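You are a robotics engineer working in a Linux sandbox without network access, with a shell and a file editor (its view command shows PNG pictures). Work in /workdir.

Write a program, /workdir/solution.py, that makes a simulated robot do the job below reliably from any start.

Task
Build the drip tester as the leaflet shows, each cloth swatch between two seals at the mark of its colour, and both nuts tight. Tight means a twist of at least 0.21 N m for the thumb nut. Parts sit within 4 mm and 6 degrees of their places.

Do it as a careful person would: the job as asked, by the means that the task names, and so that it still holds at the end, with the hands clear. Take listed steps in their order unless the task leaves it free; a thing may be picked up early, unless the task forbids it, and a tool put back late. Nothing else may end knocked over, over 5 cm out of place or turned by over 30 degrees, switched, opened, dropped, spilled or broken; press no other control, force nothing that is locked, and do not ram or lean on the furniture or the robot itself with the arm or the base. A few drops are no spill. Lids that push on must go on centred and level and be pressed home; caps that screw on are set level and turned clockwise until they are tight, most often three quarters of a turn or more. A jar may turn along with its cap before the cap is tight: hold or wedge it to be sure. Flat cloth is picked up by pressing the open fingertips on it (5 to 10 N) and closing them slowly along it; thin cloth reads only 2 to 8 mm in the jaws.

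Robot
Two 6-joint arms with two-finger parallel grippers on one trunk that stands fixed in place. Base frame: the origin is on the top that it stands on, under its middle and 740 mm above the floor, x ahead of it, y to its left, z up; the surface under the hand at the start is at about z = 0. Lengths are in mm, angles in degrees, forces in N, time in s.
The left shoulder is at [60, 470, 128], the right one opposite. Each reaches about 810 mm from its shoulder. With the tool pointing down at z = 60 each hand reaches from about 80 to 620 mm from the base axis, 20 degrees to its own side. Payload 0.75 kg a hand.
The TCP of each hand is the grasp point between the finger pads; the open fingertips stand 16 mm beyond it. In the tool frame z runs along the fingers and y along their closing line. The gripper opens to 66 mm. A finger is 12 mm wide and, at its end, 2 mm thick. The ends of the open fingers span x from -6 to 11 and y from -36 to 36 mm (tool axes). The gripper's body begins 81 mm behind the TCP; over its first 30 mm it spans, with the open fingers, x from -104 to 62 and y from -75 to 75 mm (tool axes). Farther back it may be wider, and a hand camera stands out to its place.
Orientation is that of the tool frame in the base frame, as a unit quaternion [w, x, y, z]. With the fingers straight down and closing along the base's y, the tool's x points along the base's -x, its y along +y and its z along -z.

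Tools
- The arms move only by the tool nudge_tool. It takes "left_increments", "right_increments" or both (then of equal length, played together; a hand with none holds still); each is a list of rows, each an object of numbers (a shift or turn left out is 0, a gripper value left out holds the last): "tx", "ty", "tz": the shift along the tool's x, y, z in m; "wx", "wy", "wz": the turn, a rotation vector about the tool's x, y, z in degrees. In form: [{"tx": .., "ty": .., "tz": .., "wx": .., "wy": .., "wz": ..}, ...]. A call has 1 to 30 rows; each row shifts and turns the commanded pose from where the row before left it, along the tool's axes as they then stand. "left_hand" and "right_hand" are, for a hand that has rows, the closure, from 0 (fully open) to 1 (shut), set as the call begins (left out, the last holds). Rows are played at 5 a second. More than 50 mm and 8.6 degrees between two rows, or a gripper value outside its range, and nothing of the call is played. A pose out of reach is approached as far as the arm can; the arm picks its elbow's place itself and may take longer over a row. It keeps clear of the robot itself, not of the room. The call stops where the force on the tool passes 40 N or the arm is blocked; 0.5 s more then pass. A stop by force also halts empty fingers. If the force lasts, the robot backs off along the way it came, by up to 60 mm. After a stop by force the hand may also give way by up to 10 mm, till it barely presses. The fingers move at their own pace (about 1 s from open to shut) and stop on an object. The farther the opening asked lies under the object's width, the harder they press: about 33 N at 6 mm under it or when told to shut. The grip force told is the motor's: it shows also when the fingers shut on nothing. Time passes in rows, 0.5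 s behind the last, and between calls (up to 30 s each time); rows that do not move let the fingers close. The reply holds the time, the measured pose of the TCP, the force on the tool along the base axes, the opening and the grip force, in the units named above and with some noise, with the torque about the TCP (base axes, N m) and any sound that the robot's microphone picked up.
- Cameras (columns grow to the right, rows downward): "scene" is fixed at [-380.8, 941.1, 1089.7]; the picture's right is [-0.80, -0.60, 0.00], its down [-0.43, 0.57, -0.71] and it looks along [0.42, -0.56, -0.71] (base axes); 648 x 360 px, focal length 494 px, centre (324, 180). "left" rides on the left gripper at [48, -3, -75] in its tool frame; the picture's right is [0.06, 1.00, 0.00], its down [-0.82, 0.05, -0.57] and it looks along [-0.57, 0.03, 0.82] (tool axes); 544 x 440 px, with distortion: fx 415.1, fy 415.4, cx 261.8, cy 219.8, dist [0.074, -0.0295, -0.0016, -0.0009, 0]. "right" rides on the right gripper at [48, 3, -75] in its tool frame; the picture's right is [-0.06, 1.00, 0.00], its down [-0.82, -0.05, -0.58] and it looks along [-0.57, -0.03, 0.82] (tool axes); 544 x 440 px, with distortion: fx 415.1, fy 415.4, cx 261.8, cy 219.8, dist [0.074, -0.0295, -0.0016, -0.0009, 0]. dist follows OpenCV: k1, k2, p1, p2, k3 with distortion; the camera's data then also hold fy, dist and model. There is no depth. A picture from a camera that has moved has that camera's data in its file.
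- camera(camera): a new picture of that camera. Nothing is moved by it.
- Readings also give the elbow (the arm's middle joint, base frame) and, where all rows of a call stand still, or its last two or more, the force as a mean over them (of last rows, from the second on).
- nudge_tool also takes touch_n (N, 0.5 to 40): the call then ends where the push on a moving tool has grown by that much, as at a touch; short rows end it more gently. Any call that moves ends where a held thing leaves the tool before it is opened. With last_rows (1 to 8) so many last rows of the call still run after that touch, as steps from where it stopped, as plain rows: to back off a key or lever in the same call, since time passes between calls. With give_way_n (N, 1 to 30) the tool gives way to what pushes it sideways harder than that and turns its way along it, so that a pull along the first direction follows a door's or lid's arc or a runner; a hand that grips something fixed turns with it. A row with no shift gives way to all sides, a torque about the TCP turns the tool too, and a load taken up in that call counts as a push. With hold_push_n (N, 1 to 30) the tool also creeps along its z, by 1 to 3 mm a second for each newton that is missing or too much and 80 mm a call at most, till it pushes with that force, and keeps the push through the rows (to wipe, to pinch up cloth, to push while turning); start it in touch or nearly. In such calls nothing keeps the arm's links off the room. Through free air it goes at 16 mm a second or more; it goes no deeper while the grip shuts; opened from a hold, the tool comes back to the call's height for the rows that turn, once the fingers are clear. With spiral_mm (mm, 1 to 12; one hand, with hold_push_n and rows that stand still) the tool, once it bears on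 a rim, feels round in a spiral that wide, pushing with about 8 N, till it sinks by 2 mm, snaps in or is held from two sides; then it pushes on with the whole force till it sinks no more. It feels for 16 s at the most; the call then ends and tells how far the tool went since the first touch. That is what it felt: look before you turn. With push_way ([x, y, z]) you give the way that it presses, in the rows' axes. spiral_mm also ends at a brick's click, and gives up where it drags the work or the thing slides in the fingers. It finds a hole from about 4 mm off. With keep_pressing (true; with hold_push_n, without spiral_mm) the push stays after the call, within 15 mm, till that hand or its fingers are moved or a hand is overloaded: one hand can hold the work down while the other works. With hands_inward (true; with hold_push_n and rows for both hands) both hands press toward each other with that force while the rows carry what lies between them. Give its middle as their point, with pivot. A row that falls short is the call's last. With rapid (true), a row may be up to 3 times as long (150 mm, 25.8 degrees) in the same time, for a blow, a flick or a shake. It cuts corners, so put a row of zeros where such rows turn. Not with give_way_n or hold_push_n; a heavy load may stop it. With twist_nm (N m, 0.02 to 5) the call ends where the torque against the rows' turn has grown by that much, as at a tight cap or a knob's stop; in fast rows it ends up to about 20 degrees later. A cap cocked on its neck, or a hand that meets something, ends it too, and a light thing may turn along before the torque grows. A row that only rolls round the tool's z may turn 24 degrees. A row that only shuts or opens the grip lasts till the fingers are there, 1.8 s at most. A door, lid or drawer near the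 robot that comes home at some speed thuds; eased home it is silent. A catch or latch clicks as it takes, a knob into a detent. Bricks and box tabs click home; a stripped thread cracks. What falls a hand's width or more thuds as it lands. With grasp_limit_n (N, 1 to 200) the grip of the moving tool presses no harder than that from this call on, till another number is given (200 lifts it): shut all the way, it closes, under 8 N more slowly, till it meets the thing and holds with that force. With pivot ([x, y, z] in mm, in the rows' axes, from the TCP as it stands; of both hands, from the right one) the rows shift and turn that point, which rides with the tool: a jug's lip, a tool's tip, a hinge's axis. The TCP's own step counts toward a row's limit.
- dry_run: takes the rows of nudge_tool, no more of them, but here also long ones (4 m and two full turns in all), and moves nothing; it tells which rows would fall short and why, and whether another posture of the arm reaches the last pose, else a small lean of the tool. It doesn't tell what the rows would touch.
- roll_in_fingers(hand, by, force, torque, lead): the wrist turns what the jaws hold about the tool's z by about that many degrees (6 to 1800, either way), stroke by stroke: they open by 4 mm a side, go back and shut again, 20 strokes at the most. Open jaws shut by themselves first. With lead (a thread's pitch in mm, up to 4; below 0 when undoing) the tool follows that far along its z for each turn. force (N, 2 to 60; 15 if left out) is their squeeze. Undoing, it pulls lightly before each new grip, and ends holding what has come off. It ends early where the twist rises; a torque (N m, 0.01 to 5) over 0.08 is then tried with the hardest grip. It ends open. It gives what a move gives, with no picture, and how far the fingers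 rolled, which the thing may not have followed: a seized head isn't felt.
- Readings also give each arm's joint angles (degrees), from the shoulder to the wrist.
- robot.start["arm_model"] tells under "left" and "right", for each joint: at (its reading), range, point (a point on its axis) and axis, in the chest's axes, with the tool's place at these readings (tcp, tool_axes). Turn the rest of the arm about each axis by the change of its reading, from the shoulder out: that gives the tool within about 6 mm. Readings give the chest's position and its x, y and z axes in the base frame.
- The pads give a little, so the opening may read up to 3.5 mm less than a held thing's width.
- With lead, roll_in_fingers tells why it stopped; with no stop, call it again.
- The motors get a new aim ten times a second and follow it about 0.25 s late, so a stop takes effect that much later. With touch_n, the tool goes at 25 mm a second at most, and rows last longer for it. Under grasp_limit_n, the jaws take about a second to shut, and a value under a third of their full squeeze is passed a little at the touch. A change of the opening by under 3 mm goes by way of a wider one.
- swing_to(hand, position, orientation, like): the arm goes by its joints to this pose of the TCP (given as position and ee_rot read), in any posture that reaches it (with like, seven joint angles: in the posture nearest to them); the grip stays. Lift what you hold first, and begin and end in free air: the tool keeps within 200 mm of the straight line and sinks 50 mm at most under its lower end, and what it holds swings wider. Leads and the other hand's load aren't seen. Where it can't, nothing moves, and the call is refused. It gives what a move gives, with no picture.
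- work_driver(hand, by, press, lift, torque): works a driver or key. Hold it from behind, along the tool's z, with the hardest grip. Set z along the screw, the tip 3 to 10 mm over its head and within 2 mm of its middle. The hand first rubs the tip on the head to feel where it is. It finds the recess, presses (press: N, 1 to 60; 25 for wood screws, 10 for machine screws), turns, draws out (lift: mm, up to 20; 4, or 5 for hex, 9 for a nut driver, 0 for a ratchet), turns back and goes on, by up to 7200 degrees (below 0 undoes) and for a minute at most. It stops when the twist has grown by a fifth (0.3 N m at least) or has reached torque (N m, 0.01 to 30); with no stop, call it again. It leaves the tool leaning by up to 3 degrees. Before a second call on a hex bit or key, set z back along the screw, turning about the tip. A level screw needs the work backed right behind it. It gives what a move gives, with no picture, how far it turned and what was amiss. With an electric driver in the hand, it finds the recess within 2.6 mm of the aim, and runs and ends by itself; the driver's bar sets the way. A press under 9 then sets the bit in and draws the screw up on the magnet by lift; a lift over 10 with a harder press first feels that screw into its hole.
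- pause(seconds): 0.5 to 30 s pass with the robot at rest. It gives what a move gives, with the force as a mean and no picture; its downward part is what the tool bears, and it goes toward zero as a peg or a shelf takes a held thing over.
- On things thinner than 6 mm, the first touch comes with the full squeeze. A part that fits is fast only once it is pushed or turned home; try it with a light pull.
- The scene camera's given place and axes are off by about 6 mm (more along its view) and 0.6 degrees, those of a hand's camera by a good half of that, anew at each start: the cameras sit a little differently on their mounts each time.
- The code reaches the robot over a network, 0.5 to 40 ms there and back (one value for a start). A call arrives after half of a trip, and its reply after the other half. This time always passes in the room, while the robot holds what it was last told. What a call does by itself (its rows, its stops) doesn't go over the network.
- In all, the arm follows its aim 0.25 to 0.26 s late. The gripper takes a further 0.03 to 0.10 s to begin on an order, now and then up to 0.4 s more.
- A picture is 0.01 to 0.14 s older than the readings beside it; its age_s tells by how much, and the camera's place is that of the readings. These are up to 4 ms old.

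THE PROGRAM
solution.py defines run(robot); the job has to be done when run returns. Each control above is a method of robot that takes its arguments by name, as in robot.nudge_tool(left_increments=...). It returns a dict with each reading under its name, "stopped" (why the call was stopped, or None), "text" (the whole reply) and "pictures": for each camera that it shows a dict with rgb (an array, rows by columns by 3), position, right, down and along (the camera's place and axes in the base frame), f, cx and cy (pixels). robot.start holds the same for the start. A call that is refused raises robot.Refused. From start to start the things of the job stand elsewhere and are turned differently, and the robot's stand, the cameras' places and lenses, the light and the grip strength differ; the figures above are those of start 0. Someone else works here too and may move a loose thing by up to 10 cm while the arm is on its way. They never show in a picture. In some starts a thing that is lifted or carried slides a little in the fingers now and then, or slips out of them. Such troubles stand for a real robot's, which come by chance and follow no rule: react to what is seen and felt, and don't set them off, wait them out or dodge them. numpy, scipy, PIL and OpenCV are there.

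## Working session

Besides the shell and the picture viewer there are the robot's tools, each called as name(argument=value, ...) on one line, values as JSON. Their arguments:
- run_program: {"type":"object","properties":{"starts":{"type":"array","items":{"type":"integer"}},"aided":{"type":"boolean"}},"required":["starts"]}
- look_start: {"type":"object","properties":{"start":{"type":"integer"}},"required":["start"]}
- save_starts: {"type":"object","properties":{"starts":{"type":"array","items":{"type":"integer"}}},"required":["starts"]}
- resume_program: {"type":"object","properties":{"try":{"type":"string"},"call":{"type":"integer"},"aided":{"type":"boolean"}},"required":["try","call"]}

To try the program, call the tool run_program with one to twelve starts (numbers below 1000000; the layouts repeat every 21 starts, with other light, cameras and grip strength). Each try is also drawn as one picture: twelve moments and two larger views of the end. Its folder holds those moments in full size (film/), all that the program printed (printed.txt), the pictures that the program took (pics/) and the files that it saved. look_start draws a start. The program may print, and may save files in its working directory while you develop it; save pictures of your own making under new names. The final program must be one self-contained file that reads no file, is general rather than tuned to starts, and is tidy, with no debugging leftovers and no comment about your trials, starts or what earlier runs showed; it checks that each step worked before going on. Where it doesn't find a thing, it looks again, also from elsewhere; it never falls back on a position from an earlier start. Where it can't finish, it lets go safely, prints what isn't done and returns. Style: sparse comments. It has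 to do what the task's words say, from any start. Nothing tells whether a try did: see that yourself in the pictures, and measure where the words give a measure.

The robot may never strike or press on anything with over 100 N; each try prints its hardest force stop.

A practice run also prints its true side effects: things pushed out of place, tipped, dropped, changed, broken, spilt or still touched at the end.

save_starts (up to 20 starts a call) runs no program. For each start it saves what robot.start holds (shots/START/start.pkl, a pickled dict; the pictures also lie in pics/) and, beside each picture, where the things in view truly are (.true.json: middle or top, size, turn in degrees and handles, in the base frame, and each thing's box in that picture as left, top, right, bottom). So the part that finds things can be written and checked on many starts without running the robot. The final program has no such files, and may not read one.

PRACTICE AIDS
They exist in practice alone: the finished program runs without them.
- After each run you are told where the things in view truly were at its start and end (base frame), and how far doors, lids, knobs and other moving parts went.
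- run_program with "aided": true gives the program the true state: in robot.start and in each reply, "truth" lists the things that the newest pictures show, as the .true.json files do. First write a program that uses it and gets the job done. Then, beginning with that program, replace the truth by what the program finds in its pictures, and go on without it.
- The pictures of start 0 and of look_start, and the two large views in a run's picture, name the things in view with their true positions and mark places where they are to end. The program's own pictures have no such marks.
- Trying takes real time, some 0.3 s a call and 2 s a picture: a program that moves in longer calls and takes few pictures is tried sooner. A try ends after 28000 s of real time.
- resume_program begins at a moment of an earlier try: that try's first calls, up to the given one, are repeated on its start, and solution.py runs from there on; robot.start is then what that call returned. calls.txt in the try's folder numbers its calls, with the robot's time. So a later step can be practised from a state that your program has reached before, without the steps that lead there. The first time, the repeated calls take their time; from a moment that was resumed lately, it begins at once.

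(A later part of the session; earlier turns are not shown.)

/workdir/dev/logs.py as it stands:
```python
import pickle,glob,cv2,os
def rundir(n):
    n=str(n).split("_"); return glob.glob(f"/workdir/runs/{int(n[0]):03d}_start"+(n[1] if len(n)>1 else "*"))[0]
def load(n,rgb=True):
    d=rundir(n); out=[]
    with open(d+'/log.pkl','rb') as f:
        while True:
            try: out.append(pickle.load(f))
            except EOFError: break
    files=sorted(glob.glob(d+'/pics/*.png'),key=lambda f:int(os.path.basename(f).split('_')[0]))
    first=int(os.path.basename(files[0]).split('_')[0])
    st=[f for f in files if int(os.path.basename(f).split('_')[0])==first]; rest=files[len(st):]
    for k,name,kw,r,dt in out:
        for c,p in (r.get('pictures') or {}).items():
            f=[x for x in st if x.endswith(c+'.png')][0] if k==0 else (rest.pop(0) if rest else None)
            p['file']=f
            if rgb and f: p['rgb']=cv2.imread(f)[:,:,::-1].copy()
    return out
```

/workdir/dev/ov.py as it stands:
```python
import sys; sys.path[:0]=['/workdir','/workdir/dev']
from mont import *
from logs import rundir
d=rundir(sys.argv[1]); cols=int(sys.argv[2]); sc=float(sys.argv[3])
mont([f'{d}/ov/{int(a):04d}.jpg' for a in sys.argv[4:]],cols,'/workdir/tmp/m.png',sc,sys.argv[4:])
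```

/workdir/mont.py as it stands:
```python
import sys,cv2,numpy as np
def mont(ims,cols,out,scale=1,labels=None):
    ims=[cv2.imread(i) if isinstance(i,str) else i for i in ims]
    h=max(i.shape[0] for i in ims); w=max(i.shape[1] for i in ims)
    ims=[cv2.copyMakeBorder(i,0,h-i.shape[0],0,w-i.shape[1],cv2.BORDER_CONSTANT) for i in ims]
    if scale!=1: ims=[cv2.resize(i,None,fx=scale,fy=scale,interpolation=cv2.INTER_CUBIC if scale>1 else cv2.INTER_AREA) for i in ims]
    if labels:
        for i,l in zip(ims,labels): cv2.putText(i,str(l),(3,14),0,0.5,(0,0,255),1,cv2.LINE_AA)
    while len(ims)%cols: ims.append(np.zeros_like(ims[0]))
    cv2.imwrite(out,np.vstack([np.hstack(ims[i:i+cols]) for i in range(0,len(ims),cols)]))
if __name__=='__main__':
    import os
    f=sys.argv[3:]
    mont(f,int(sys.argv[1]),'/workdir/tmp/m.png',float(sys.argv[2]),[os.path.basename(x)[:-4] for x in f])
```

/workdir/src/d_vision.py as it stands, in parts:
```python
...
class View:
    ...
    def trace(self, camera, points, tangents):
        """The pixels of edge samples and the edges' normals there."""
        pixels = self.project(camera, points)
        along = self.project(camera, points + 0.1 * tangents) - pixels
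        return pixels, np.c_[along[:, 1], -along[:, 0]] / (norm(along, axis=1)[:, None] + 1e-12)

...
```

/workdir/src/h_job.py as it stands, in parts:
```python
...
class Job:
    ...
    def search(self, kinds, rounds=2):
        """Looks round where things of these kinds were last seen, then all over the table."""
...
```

View /workdir/tmp/m.png

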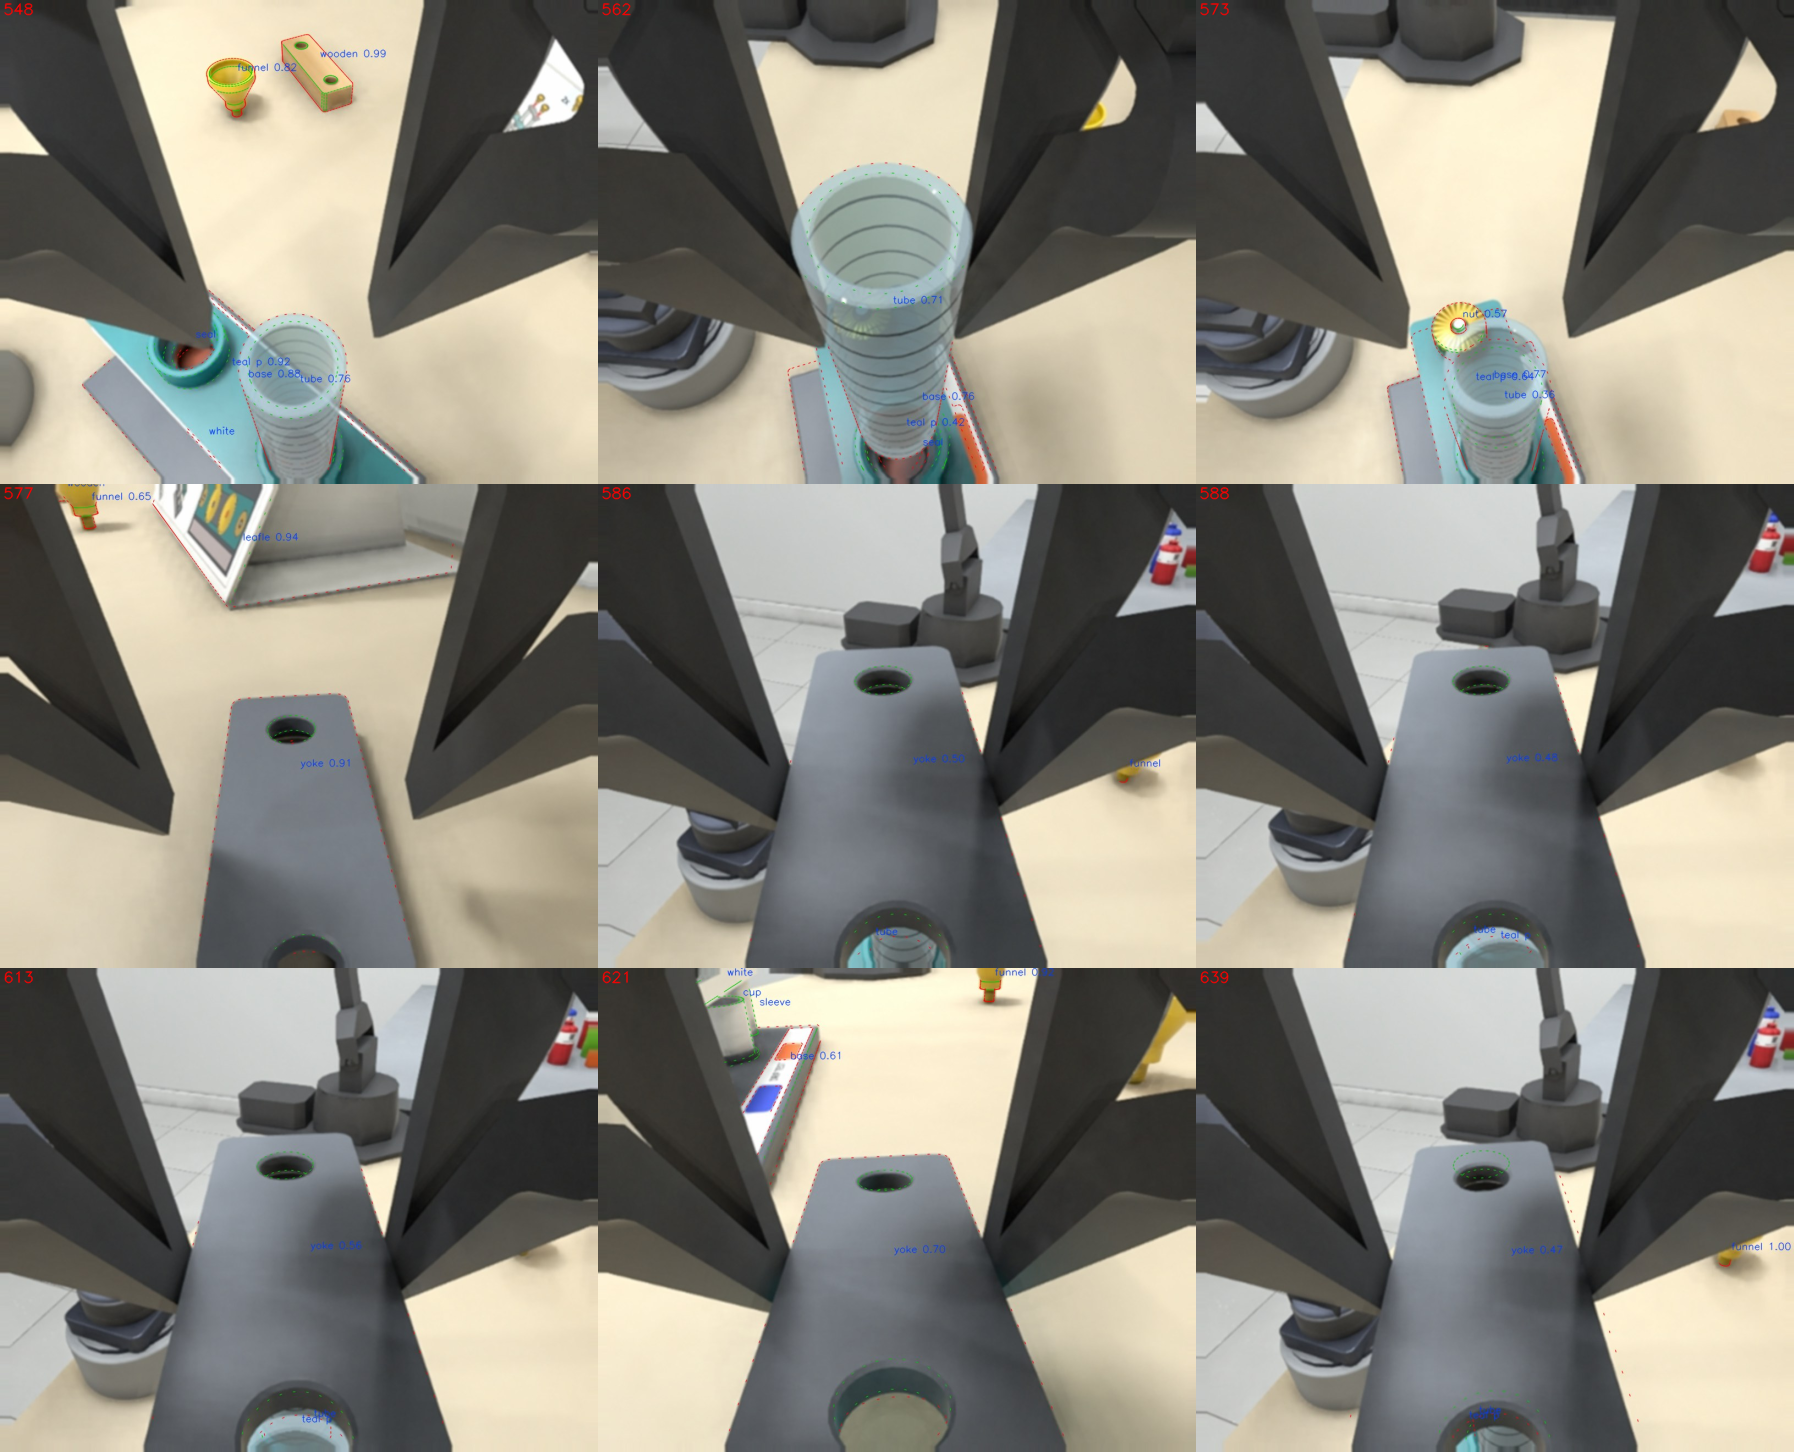

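```bash
cd /workdir; awk '$1>=366 && $1<=443' runs/017_start18/trace.txt | cut -c1-170 | grep -vE "homed" | head -100
```

```text
 366   look base:0.98 whit:0.95 seal:0.80 oran:0.61 
 366   SEATED [ 0.7 -0.3  0.1 -0.1 -0.1  0. ] 0.803030303030303
 366 MOVE t=455 real=578 seal [200. 351.   0.] left cost 6.9 tilt 30 turn 45 -> white plate [40.  0. 26.]
 366  pick
 367   l to [180.7 331.5  57.9] miss [ 1.  -1.4  1.6 -0.6 -0.4  0.2] F [ 1. -0.  1.]
 368   look seal:1.00 
 369   l to [188.  338.5  38.8] miss [ 1.  -0.3  1.  -0.3 -0.7  0. ] F [ 0. -1.  1.]
 370   look seal:0.99 
 371   l to [190.1 340.6  33.6] miss [ 1.4 -0.4  0.5 -0.  -0.4  0.4] F [ 0. -1.  0.]
 372   l to [195.6 346.1  20. ] miss [ 1.4  0.1  0.2 -0.2 -0.3  0.1] F [ 0. -1.  1.]
 373   jaws 0 -> 42.5 
 374   l to [194.4 346.4  44.5] miss [ 0.4  0.4 -1.6  0.8 -0.  -0.6] F [ 0. -0. -2.]
 374  place
 375 TROUBLE the left arm was stopped: stopped in row 7 (left hand): the held thing left the tool; the commanded pose is now the measured one
 375  recover
 376   jaws 10.0 -> 10.1 
 377   l to [186.  280.9 222.1] miss [ 0.8 -3.   1.7 -0.2 -0.  -0.3] F [-0.  2. -1.]
 377  vantage
 379   l to [138.1 374.3 220. ] miss [ 0.6  0.3 -0.   0.2 -0.1 -0.1] F [-1. -0.  2.]
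 380   look base:0.70 
 404 MOVE t=479 real=604 seal [202. 343.  -1.] left cost 2.1 tilt 20 turn 330 -> table [140.  20.   0.]
 404  pick
 405   l to [222.1 332.2  56.1] miss [ 0.6 -0.9  1.5  0.1 -0.2 -0.2] F [ 0. -0.  1.]
 406   look seal:0.96 
 407   l to [214.6 336.2  36.7] miss [-0.8  0.2  0.8  0.3  0.3 -0.1] F [ 1. -1.  1.]
 408   look seal:0.97 
 409   l to [212.6 337.3  31.2] miss [-0.6  0.4  0.6  0.1 -0.1 -0.4] F [-0.  2.  1.]
 410   l to [207.7 340.1  17.7] miss [-0.7  0.1 -0.3  0.2 -0.1  0.2] F [1. 1. 1.]
 411   jaws 0 -> 42.9 
 412   l to [208.  340.1  42.5] miss [-0.1  0.9 -0.1  0.4 -0.   0.2] F [ 0.  1. -1.]
 412  place
 413   l to [138.2  13.4  42.7] miss [ 3.4  3.4 -3.9  0.5  0.1  0.8] F [ 0. -1.  1.]
 414   look base:0.47 seal:0.99 held [-0.15  0.02 -0.41  0.21 -1.01  0.14]
 415   l to [138.2  13.5  28.2] miss [-1.  -0.6 -1.   0.  -0.2  0. ] F [ 0. -0.  1.]
 416   look base:0.00 seal:0.88 held [ 0.02  0.04 -0.41  0.44 -1.78  0.24]
 417   l to [138.1  13.3  21.1] miss [ 0.5  0.  -0.4  0.  -0.3 -0.1] F [-1.  4.  0.]
 418   l to [138.1  13.3  14.1] miss [ 0.8  0.  -4.9  0.1  0.   0.1] F [1. 1. 9.]
 418   rise [-0.77 -0.04  1.92] -3
 419   l to [138.1  13.3  28.1] miss [ 0.5 -1.2  2.9 -0.3  0.1  0.2] F [-1.  1. -1.]
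 420   look base:0.00 seal:0.82 held [ 0.07  0.05 -0.45  0.68 -1.79  0.33]
 421   l to [138.   13.3  21. ] miss [-1.6 -1.2 -0.2 -0.1  0.2 -0.1] F [ 1. -1.  2.]
 422   l to [138.   13.3  21. ] miss [ 0.6  0.3  0.5  0.2 -0.1  0.1] F [ 0.  4. -1.]
 423   l to [138.   13.3  14. ] miss [ 0.6  0.2 -4.7  0.4 -0.1  0.1] F [-1. -2. 12.]
 423   rise [-0.66 -0.19  1.65] -3
 424   l to [138.   13.3  28. ] miss [ 0.  -0.3  2.1 -0.   0.   0.2] F [-1.  0. -1.]
 425   look base:0.00 seal:0.75 held [ 0.13  0.06 -0.61  0.94 -1.82  0.44]
 426   l to [136.4  13.3  20.9] miss [-0.2  0.5 -1.1 -0.1 -0.3  0.2] F [ 1. -1.  2.]
 427   l to [136.4  13.3  13.9] miss [-0.1  0.2 -4.7 -0.  -0.2  0.2] F [ 1. -3. 12.]
 427   rise [-1.54 -0.22  1.66] -3
 428   l to [136.4  13.3  27.9] miss [ 1.  -0.4  0.8 -0.   0.   0.3] F [-0. -0. -2.]
 429   look base:0.00 seal:0.82 held [ 0.16  0.06 -0.7   1.17 -1.71  0.54]
 430   l to [138.   11.7  20.8] miss [ 0.5  2.1 -1.1  0.2 -0.1  0.1] F [-1.  3.  0.]
 431   l to [138.   11.7  20.8] miss [ 0.2 -1.6  2.3 -0.4 -0.1  0. ] F [-1. -5. -0.]
 432   l to [138.   11.7  20.8] miss [-0.8 -1.  -0.5 -0.4  0.1 -0.1] F [ 0. -2. -1.]
 433   l to [138.   11.7  13.8] miss [ 0.2 -1.1 -4.7 -0.2 -0.1 -0.1] F [-0.  0.  9.]
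 433   rise [-0.22 -0.47  1.69] -3
 434   l to [138.   11.7  27.8] miss [ 0.2 -1.6  0.9 -0.4 -0.1 -0.1] F [ 0. -1. -2.]
 435   look base:0.12 seal:0.87 held [ 0.18  0.08 -0.76  1.36 -1.71  0.62]
 436   l to [139.5  13.3  20.7] miss [-1.  -0.  -1.5  0.1 -0.2 -0.1] F [-1. -1.  0.]
 437   l to [139.5  13.3  13.7] miss [-0.8 -0.4 -4.8  0.  -0.3 -0.2] F [-0. -1. 10.]
 437   rise [2.37 0.38 1.83] -3
 438   l to [139.5  13.3  27.7] miss [-0.2  0.1 -0.4  0.   0.   0.1] F [ 0. -2. -2.]
 439   look base:0.11 seal:0.90 held [ 0.18  0.11 -0.72  1.48 -1.94  0.68]
 440   l to [137.9  14.9  20.7] miss [-1.  -0.7 -0.7  0.5 -0.1  0.2] F [ 0. -0.  0.]
 441   l to [137.9  14.9  13.7] miss [-0.9  0.3 -5.2  0.5 -0.1  0.2] F [-1.  5.  7.]
 441   rise [0.88 1.24 2.2 ] -3
 441 TROUBLE the seal does not go in
 441  recover
 442   l to [138.8  14.7  49. ] miss [ 0.5 -0.1  1.5 -0.1  0.1 -0. ] F [-1. -0. -1.]
 442  put_down
 442  place
 442 TROUBLE no way to set the seal down
 442  recover
 443   l to [138.3  14.7  77.5] miss [ 0.1  0.7 -0.1  0.1 -0.1 -0.1] F [-0. -1. -2.]
 443  put_down
 443  place
 443 TROUBLE no way to set the seal down
 443  recover
```

```bash
cd /workdir; awk '$1>=98 && $1<=125' runs/017_start15/trace.txt | cut -c1-170 | head -50;  awk '$1>=255 && $1<=290' runs/017_start15/trace.txt | cut -c1-170 | head -50
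```

```text
  98 MOVE t=131 real=166 cup [204.  60.   0.] right cost 0.0 tilt 10 turn 75 -> base [-40.    0.   13.4]
  98  pick
  99   r to [201.8  51.6  84.8] miss [ 0.6 -1.2 -3.3 -0.3 -0.1 -0.2] F [-1.  0.  1.]
 100   look base:0.83 cup:1.00 
 101   r to [202.7  55.3  63.1] miss [-0.3  0.6 -0.  -0.   0.2 -0. ] F [-0.  0.  2.]
 102   look base:0.68 cup:1.00 
 103   r to [203.   56.2  57.2] miss [-0.1  0.6  1.9  0.2  0.  -0.1] F [-1. -2.  0.]
 104   r to [203.9  59.8  36.2] miss [ 0.3 -0.2 -0.7 -0.2 -0.  -0.1] F [-0. -0.  1.]
 105   jaws 0 -> 38.0 
 106   r to [203.2  60.   61.2] miss [-0.   0.3  2.6  0.4 -0.2 -0. ] F [ 1. -0. -2.]
 106  place
 107   r to [304.9 -38.8  77.9] miss [-2.4 -1.2 -0.8 -0.1  0.1  0.1] F [0. 1. 1.]
 108   look base:0.98 held [0. 0. 0. 0. 0. 0.]
 109 TROUBLE the right arm was stopped: stopped in row 1 (right hand): the held thing left the tool; the commanded pose is now the measured one
 109  recover
 110   jaws 10.0 -> 10.1 
 111   r to [303.6 -46.  122.2] miss [-0.3  0.6  1.2  0.1 -0.   0.1] F [-0. -0. -1.]
 111  vantage
 113   r to [ 256.4 -128.4  220. ] miss [ 0.3  1.2 -4.5 -0.4  0.1 -0. ] F [2. 3. 0.]
 114   look base:0.98 slee:1.00 
 114  vantage
 115   r to [ 334.2 -120.2  220. ] miss [ 0.2  2.2  2.3  0.7 -0.2  0.2] F [-1. -2. -2.]
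 116   look base:1.00 
 116  vantage
 117   r to [224.6 -56.9 220. ] miss [ 4.5 -0.4 -3.2 -0.  -0.1 -0.4] F [-0.  1. -2.]
 118   look base:1.00 slee:1.00 
 118  vantage
 119   r to [ 211.4 -206.4  220. ] miss [ 1.2  0.3  0.2  0.1 -0.  -0.4] F [0. 2. 2.]
 120   look base:0.95 slee:1.00 
 120  vantage
 121   r to [ 240.1 -156.8  290. ] miss [ 0.6  0.5  4.2  0.7 -0.4  0.3] F [-2. -2. -1.]
 122   look base:0.98 slee:1.00 
 122  vantage
 123   r to [ 314.1 -145.9  290. ] miss [0.6 1.6 1.4 0.3 0.1 0. ] F [-3. -2. -1.]
 124   look base:1.00 
 124  vantage
 125   r to [212.5 -87.2 290. ] miss [ 3.6 -2.6 -0.1 -0.   0.2 -0.5] F [-1. -3. -2.]
 255   look  
 255  vantage
 256   l to [ -6.  521.4 220. ] miss [-3.1 -0.8 -0.7 -0.1 -0.1 -0.1] F [1. 1. 0.]
 257   look  
 257  vantage
 258   l to [488.2 569.4 290. ] miss [-1.5  4.6 -3.1 -0.3  0.2  0.6] F [-4. -0. -1.]
 259   look  
 264 MOVE t=381 real=437 cup [ 61. 268.   0.] left cost 2.6 tilt 20 turn 270 -> base [40.   0.  13.4]
 264  pick
 265   l to [ 61.3 287.2  85.2] miss [-0.4 -3.   4.4 -0.8 -0.2  0.6] F [-0.  0.  1.]
 266   look base:0.45 cup:1.00 
 267   l to [ 61.6 279.6  64.5] miss [-0.8 -0.3  0.4 -0.4 -0.   0.3] F [ 1. -0.  1.]
 268   look base:0.49 cup:1.00 
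 269   l to [ 61.6 277.6  58.9] miss [0.1 0.  0.3 0.1 0.2 0.2] F [1. 0. 1.]
 270   l to [ 61.6 269.3  36.1] miss [-2.   0.5  0.7  0.2 -0.1  0. ] F [-1.  0.  0.]
 271   l to [ 61.6 269.3  36.1] miss [-0.8  0.7 -0.8  0.4  0.2  0.4] F [-0. -1. -1.]
 272   jaws 0 -> 37.8 
 273   l to [ 62.4 268.6  62. ] miss [ 0.8 -1.5  1.4 -0.3 -0.2  0.1] F [ 1.  1. -2.]
 273  place
 274   l to [ 302.7 -109.8   77.9] miss [  1.2   1.  -13.7   1.1   0.6   0.1] F [-0. -0.  1.]
 275   look base:0.77 yoke:0.50 cup:1.00 slee:0.00 held [-0.04  0.08 -0.32 -0.03 -0.08  0.02]
 276   l to [ 302.8 -110.    63.6] miss [ 0.5  2.2 -5.8  0.4  0.4  0.1] F [-1.  2.  1.]
 277   look base:0.84 cup:1.00 slee:0.20 held [ 0.05  0.08 -0.44 -0.03  0.    0.02]
 278   l to [ 302.9 -110.2   56.5] miss [ 0.9  1.5 -1.1  0.4  0.4  0.2] F [ 1. -1.  6.]
 279   l to [ 302.9 -110.2   56.5] miss [ 1.2  0.7 -2.1  0.   0.2  0.2] F [-2.  4. -1.]
 279   homed [ 1.1   0.7  -2.11  0.04  0.22  0.16]
 280   l to [ 302.9 -110.2   46.9] miss [ -0.1   3.3 -10.2   0.9   0.5  -0.1] F [0. 0. 8.]
 280   rise [3.7  0.32 7.15] -3
 281   l to [ 302.9 -110.2   63.5] miss [ 1.4 -0.6  4.1 -0.3 -0.  -0.2] F [ 0.  1. -1.]
 282   look base:0.78 cup:0.93 slee:0.17 held [-0.03  0.09 -0.36 -0.01  1.04  0.01]
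 283   l to [ 302.9 -110.    56.5] miss [ 0.6  1.9 -0.9  0.3  0.  -0.1] F [ 1. -4.  3.]
 284   l to [ 302.9 -110.    56.5] miss [ 0.6  2.  -1.   0.3  0.  -0.1] F [ 0. -4.  3.]
 285   l to [ 302.9 -110.    56.5] miss [ 0.6  1.8 -1.   0.2  0.   0. ] F [ 1. -6.  2.]
 286   l to [ 302.9 -110.    56.5] miss [ 0.7  1.2 -1.1  0.4  0.1  0.1] F [ 1. -4.  3.]
 286   homed [ 0.7   1.43 -1.08  0.41  0.08  0.09]
 287   l to [ 302.9 -110.    46.9] miss [ -0.8   2.4 -10.4   0.9   0.4  -0. ] F [-0. -1. 10.]
 287   rise [2.77 1.   7.42] -3
 288   l to [ 302.9 -110.    63.5] miss [ 0.9 -1.1  2.2 -0.3 -0.2  0.2] F [-1.  1. -2.]
 289   look base:0.85 cup:0.83 slee:0.09 held [-0.11  0.09 -0.43  0.01  1.88  0.  ]
 290   l to [ 301.3 -110.    56.4] miss [ 1.4  0.8 -0.8 -0.3  0.  -0.1] F [ 2. -3.  3.]
 290   homed [ 1.35  0.68 -0.79 -0.3   0.02 -0.07]
```

```bash
cd /workdir; python dev/ov.py 17_15 3 0.55 108 114 116 118 275 277 2>&1 | tail -1; python - <<'E'
import sys; sys.path[:0]=['/workdir/dev']
from logs import load
for run,ks in (('17_15',(106,107,108,109)),('17_12',(88,89,90,91,298,299)),('17_18',(374,375)),('17_20',(262,263))):
    L=load(run,False)
    for k in ks:
        n,name,kw,r,dt=L[k]; print(run,k,name,len(kw.get('left_increments',kw.get('right_increments',[]))),r.get('clock'),r.get('right_grip_width'),r.get('left_grip_width'),r.get('right_position'),r.get('left_position'),repr(r.get('text','')[:330]) if r.get('stopped') or 'heard' in r.get('text','') or 'sound' in r.get('text','') else '')
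E
```

```text
17_15 106 nudge_tool 7 141.6 38.0 65.3 [202.6, 58.6, 62.0] [356.9, 467.5, 258.7] 
17_15 107 nudge_tool 12 144.6 2.0 65.3 [306.0, -38.7, 81.4] [356.8, 467.5, 258.7] 
17_15 108 camera 0 None None None None None 
17_15 109 nudge_tool 5 145.5 0.0 65.3 [305.7, -39.6, 80.0] [356.8, 467.5, 258.7] 'clock: 145.5\nleft_position: [356.8, 467.5, 258.7]\nleft_ee_rot: [0.003, 0.007, 1.0, -0.011]\nleft_force: [0.5, -0.5, -0.4]\nleft_ft_torque: [0.0, 0.0, 0.01]\nleft_grip_width: 65.3\nleft_grasp_force: 0.1\nleft_joint angles: [-0.4, -11.8, 0.0, 97.2, 1.3, 94.4, -1.2]\nleft_elbow: [56.2, 471.0, 434.2]\nright_position: [305.7, -39.6, 80.0]\nr'
17_12 88 nudge_tool 6 128.7 19.0 65.9 [261.4, 15.6, 60.9] [359.5, 464.8, 258.9] 
17_12 89 nudge_tool 11 131.6 0.0 65.9 [245.6, -217.7, 201.8] [359.4, 464.8, 258.9] 'clock: 131.6\nleft_position: [359.4, 464.8, 258.9]\nleft_ee_rot: [-0.005, -0.018, 1.0, -0.013]\nleft_force: [0.6, -1.1, -0.5]\nleft_ft_torque: [-0.02, 0.01, 0.05]\nleft_grip_width: 65.9\nleft_grasp_force: 0.0\nleft_joint angles: [0.0, -10.8, 0.0, 96.1, 1.5, 95.3, 2.2]\nleft_elbow: [63.5, 473.5, 434.0]\nright_position: [245.6, -217.7, 201'
17_12 90 camera 0 None None None None None 
17_12 91 nudge_tool 5 132.5 0.0 65.9 [245.9, -218.6, 201.6] [359.6, 464.8, 258.9] 'clock: 132.5\nleft_position: [359.6, 464.8, 258.9]\nleft_ee_rot: [-0.004, -0.018, 1.0, -0.013]\nleft_force: [1.3, -0.5, 0.7]\nleft_ft_torque: [0.01, 0.03, 0.0]\nleft_grip_width: 65.9\nleft_grasp_force: 0.1\nleft_joint angles: [0.0, -10.8, 0.0, 96.1, 1.5, 95.2, 2.2]\nleft_elbow: [63.5, 473.5, 434.0]\nright_position: [245.9, -218.6, 201.6]'
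17_12 298 nudge_tool 6 399.4 41.8 66.1 [243.7, -626.7, 43.5] [355.9, 465.4, 258.5] 
17_12 299 nudge_tool 26 402.7 0.2 66.1 [340.4, -488.1, 177.0] [355.8, 465.5, 258.6] 'clock: 402.7\nleft_position: [355.8, 465.5, 258.6]\nleft_ee_rot: [-0.002, -0.017, 1.0, -0.01]\nleft_force: [-0.7, 0.4, 0.5]\nleft_ft_torque: [0.01, 0.04, 0.0]\nleft_grip_width: 66.1\nleft_grasp_force: 0.1\nleft_joint angles: [0.2, -11.7, 0.0, 97.0, 1.1, 94.9, 2.1]\nleft_elbow: [58.9, 470.1, 434.8]\nright_position: [340.4, -488.1, 177.0]\n'
17_18 374 nudge_tool 6 469.0 66.3 42.5 [355.2, -471.1, 265.0] [192.1, 344.6, 45.8] 
17_18 375 nudge_tool 26 471.1 66.3 0.0 [355.5, -471.2, 265.0] [196.2, 290.6, 179.1] 'clock: 471.1\nleft_position: [196.2, 290.6, 179.1]\nleft_ee_rot: [0.178, -0.253, 0.947, 0.089]\nleft_force: [0.8, -0.9, 0.2]\nleft_ft_torque: [-0.09, 0.02, -0.03]\nleft_grip_width: 0.0\nleft_grasp_force: 24.7\nleft_joint angles: [71.4, -20.4, 0.0, 123.3, -21.1, 86.7, 104.4]\nleft_elbow: [47.4, 519.1, 428.3]\nright_position: [355.5, -471.'
17_20 262 nudge_tool 6 350.2 42.7 65.5 [272.6, -324.8, 44.6] [359.8, 476.5, 263.3] 
17_20 263 nudge_tool 15 353.4 0.0 65.5 [308.7, -158.1, 170.5] [359.7, 476.5, 263.4] 'clock: 353.4\nleft_position: [359.7, 476.5, 263.4]\nleft_ee_rot: [-0.005, 0.001, 1.0, 0.026]\nleft_force: [-0.2, -0.5, 0.0]\nleft_ft_torque: [-0.03, 0.0, -0.03]\nleft_grip_width: 65.5\nleft_grasp_force: 0.1\nleft_joint angles: [0.7, -10.6, 0.0, 95.1, -3.0, 96.2, 0.2]\nleft_elbow: [62.9, 470.3, 434.0]\nright_position: [308.7, -158.1, 170.'
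```

View /workdir/tmp/m.png

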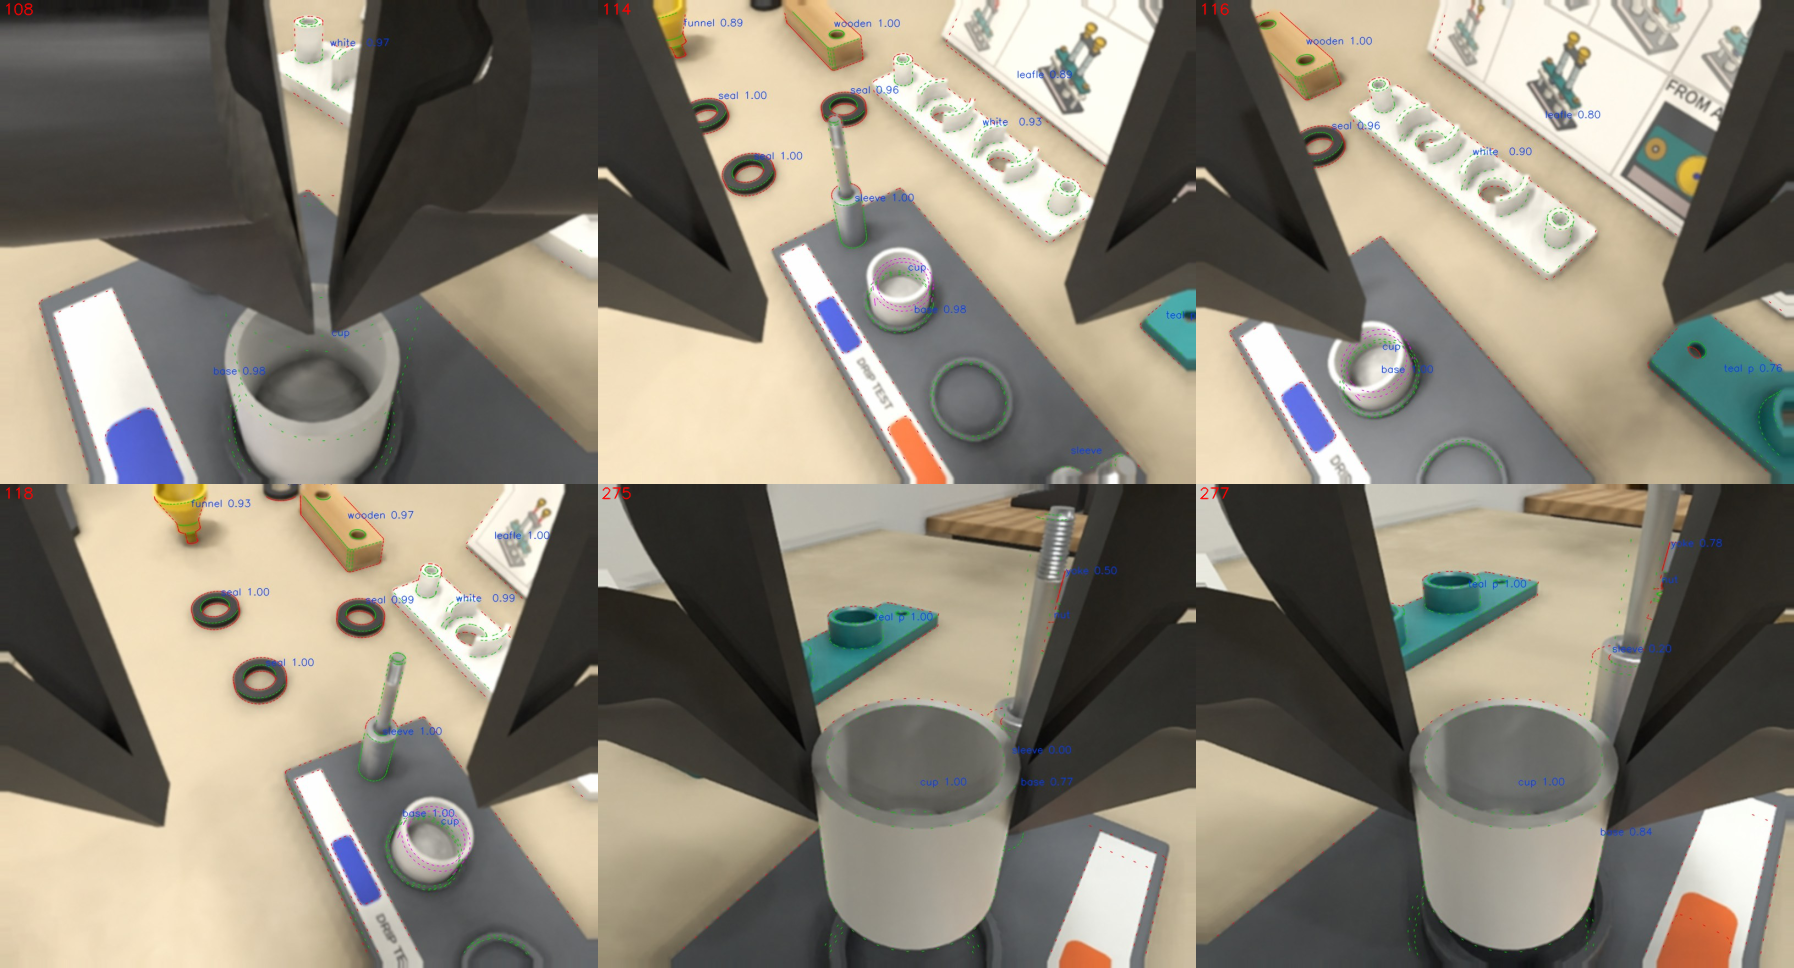

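```bash
cd /workdir; cat > dev/s1.py <<'E'
import sys,glob,re,collections
R=collections.defaultdict(list)
for run in sys.argv[1:]:
  for f in sorted(glob.glob('/workdir/runs/%03d_start*/trace.txt'%int(run))):
    cur=None
    for l in open(f):
        m=re.search(r'MOVE t=\d+ real=\d+ ([a-z ]+) \[.*-> ([a-z ]+) \[(.*)\]',l)
        if m:
            z=m[3].split()[-1]; cur=[]; R[m[1]+'>'+m[2]+(z if m[1]=='seal' else '')].append((f.split('start')[1].split('/')[0],cur))
        m=re.search(r'rise \[(.*)\] (\S+)',l)
        if m and cur is not None: cur.append(float(m[1].split()[2])-max(float(m[2]),0))
for k,v in R.items(): print(k,' '.join('%s:%s'%(s,'/'.join('%.1f'%x for x in c[:3])+('+%d'%(len(c)-3) if len(c)>3 else '')) for s,c in v if c))
E
python dev/s1.py 17; for s in 14 21 25; do echo == $s; grep -B7 -m1 "out of reach" runs/017_start$s/trace.txt | cut -c1-150; done;  python - <<'E'
import sys; sys.path[:0]=['/workdir/dev']
from logs import load
for run in ('17_14','17_20','17_21','17_25'):
    L=load(run,False); c=0
    for n,name,kw,r,dt in L:
        if name=='nudge_tool' and 'out of reach' in r.get('text',''):
            t=r['text']; i=t.find('out of reach'); print(run,n,len(kw.get('left_increments',kw.get('right_increments',[]))),r['left_position'],r['left_ee_rot'],r['left_grip_width'],repr(t[max(0,i-150):i+330])); c+=1
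            if c>0: break
E
```

```text
sleeve>base 12:2.7 12:6.3/6.6/3.7 13:0.4 13:0.9 14:1.3 14:-7.3 15:-1.6 15:0.9 16:6.9/-0.6 16:-0.6 17:0.7 17:3.2 18:-0.2 18:1.7 19:-0.6 19:-0.0 20:-0.3 20:-0.1 21:1.2 21:0.3 22:0.0 22:7.7/6.9/-0.0 25:0.8 25:0.2
sleeve>table 12:-0.3 25:-0.7
cup>base 12:0.6 12:1.2 13:1.9/6.3/1.6+4 13:1.2 13:1.7/1.8/1.3 14:5.8/1.7/5.2+4 14:1.8/1.3 15:7.2/7.4/6.9+4 15:7.6/7.4/7.3+4 15:1.0 16:5.0/1.6/1.6+4 16:1.7/1.5 16:1.9/1.3 17:1.3 17:1.5 18:1.4 18:6.8/5.2/4.9+3 19:2.0/1.4 19:1.8/1.3 20:1.4 20:1.7/1.5 21:5.3/1.6/1.3 21:1.2 22:1.3 22:1.5 25:5.3/1.4 25:0.9
white plate>base 12:0.3 13:8.4/8.2/8.4+3 16:8.0/8.0/7.8+4 16:-0.4 17:-0.2 18:-1.0 19:8.8/8.6/8.8+3 20:-1.6 21:8.1/0.9 22:8.2/8.2/8.1+4 22:0.4 25:-1.8
seal>white plate10. 12:0.6 12:-1.3 16:0.4 16:4.7/1.8 17:0.4 17:-1.9 18:0.2 18:-0.7 20:4.8/1.4 20:4.3 21:0.9 21:0.1 22:-0.4 22:0.6 25:-1.0 25:4.9/2.0
orange hoop>white plate 12:0.2 16:1.1 17:0.6 18:0.6 20:-0.5 21:-1.2 22:-1.9 25:-0.1
blue hoop>white plate 12:0.3 16:-1.3 17:0.8 18:1.0 20:0.5 21:0.1 22:0.3 25:0.2
seal>white plate26. 12:-0.7 12:0.7 16:-0.5 16:-0.4 17:-0.8 17:-0.6 18:0.5 20:-0.6 20:-1.1 22:3.9/3.7/3.6+4 22:1.1
teal plate>base 12:-0.9 16:8.4/8.6/8.4+3 17:0.5 20:9.1/8.7/8.7+4 20:8.1/8.3/8.1+4 20:8.8/8.8/8.9+4 20:7.7/7.6/7.5+4 20:9.0/9.2/9.1+3 22:8.9/9.1/9.1+4 22:0.3
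nut>base 12:0.6 12:2.3 17:1.9 17:-0.1
nut>table 12:0.2 17:0.3
tube>teal plate 12:-0.0 12:-0.8 17:-0.5 17:2.3
yoke>teal plate 12:9.1/9.0/8.8+4 12:12.9/6.5/7.7+3 17:2.9
funnel>yoke 17:-0.3 17:-1.2
seal>table0. 18:1.9/1.6/1.7+3
orange hoop>table 20:0.8
funnel>wooden block 22:0.3
white plate>table 25:0.6
== 14
 177   r to [273.6  18.2  99.4] miss [ 0.1 -0.7 -0.1 -0.3  0.2  0. ] F [ 0.  0. -2.]
 178   look base:1.00 cup:1.00 slee:1.00 
 178   SEATED [-0.5  1.   0.9  0.5  0.6  0. ] 1.0
 178 MOVE t=223 real=295 cup [194. 469.   0.] left cost 1.4 tilt 10 turn 225 -> base [40.   0.  13.4]
 178  pick
 178  park
 179   r to [ 360. -470.  260.] miss [-1.1  1.3 -0.1  0.1 -0.2 -0. ] F [2. 1. 1.]
 180 TROUBLE the left arm was stopped: out of reach
== 21
 238   r to [290.8  90.2 139.9] miss [ 0.3  1.   2.6  0.2 -0.1 -0. ] F [1. 4. 0.]
 239   look base:1.00 whit:0.98 blue:0.74 
 239   SEATED [ 0.3 -0.2 -0.2 -0.  -0.1 -0. ] 0.7419354838709677
 239 MOVE t=328 real=420 seal [196. 384.   0.] left cost 1.0 tilt 10 turn 285 -> white plate [40.  0. 26.]
 239  pick
 239  park
 240   r to [ 360. -470.  260.] miss [-1.7  1.3 -1.6 -0.2  0.6 -0.1] F [2. 1. 1.]
 241 TROUBLE the left arm was stopped: out of reach
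== 25
 317   r to [ 291.3 -156.   139.9] miss [-0.4  0.1 -1.3  0.   0.4  0.1] F [ 0. -0. -2.]
 318   look base:0.99 whit:0.96 blue:0.68 oran:0.67 
 318   SEATED [ 0.1 -0.9 -0.   0.  -0.  -0. ] 0.6666666666666666
 323 MOVE t=377 real=474 seal [209. 429.   0.] left cost 2.0 tilt 10 turn 15 -> white plate [-40.   0.  26.]
 323  pick
 323  park
 324   r to [ 360. -470.  260.] miss [ 0.   0.6 -0.5 -0.1 -0.   0.1] F [ 0. -0. -2.]
 325 TROUBLE the left arm was stopped: out of reach
17_14 180 23 [200.4, 483.8, 92.8] [0.01, 0.919, 0.385, -0.084] 51.6 "t_grip_width: 51.6\nleft_grasp_force: 0.1\nleft_joint angles: [-10.1, -30.2, 0.0, 145.4, 3.3, 74.0, -145.9]\nleft_elbow: [-38.0, 453.7, 416.0]\nleft hand out of reach, approached as far as the arm can: row 22 (row 22: the arm would meet the robot's body; short by 4.0 mm and 0.0 degrees)\nright_position: [370.9, -476.5, 257.4]\nright_ee_rot: [0.007, -0.007, 0.998, -0.055]\nright_force: [3.1, -0.1, 1.8]\nright_ft_torque: [0.02, -0.01, 0.02]\nright_grip_width: 65.5\nright_grasp_force: 0.1"
17_20 128 4 [148.5, 352.5, 68.0] [-0.02, 0.966, -0.016, -0.259] 51.8 "ft_grip_width: 51.8\nleft_grasp_force: 0.1\nleft_joint angles: [34.0, -11.8, 0.0, 141.8, 14.2, 77.2, -154.5]\nleft_elbow: [59.5, 471.9, 435.5]\nleft hand out of reach, approached as far as the arm can: row 1 (row 1: the arm would meet the robot's body; short by 4.0 mm and 1.0 degrees)\nright_position: [364.2, -472.9, 260.4]\nright_ee_rot: [0.016, -0.019, 0.999, -0.03]\nright_force: [1.0, 0.5, 1.0]\nright_ft_torque: [0.02, 0.0, -0.01]\nright_grip_width: 65.7\nright_grasp_force: 0.2\nrigh"
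17_21 241 16 [205.0, 388.2, 67.3] [0.083, 0.626, 0.775, -0.031] 55.7 "eft_grip_width: 55.7\nleft_grasp_force: 0.0\nleft_joint angles: [22.2, -35.7, 0.0, 154.1, 7.5, 53.8, -59.7]\nleft_elbow: [-59.0, 515.3, 406.6]\nleft hand out of reach, approached as far as the arm can: row 15 (row 15: the arm would meet the robot's body; short by 8.0 mm and 0.0 degrees)\nright_position: [354.7, -474.7, 261.1]\nright_ee_rot: [-0.017, 0.032, 0.999, 0.023]\nright_force: [1.7, 0.7, 0.8]\nright_ft_torque: [0.01, -0.05, -0.01]\nright_grip_width: 65.5\nright_grasp_force: 0.1\n"
17_25 325 11 [196.5, 424.9, 69.6] [0.068, -0.163, 0.984, 0.01] 56.4 "eft_grip_width: 56.4\nleft_grasp_force: 0.1\nleft_joint angles: [25.8, -40.3, 0.0, 155.5, -6.3, 59.3, 47.5]\nleft_elbow: [-74.5, 535.1, 394.7]\nleft hand out of reach, approached as far as the arm can: row 10 (row 10: the arm would meet the robot's body; short by 11.0 mm and 0.0 degrees)\nright_position: [357.2, -467.0, 261.7]\nright_ee_rot: [0.001, -0.015, 1.0, 0.013]\nright_force: [0.3, -0.7, -0.7]\nright_ft_torque: [0.01, 0.02, 0.03]\nright_grip_width: 66.1\nright_grasp_force: 0.1\nr"
```

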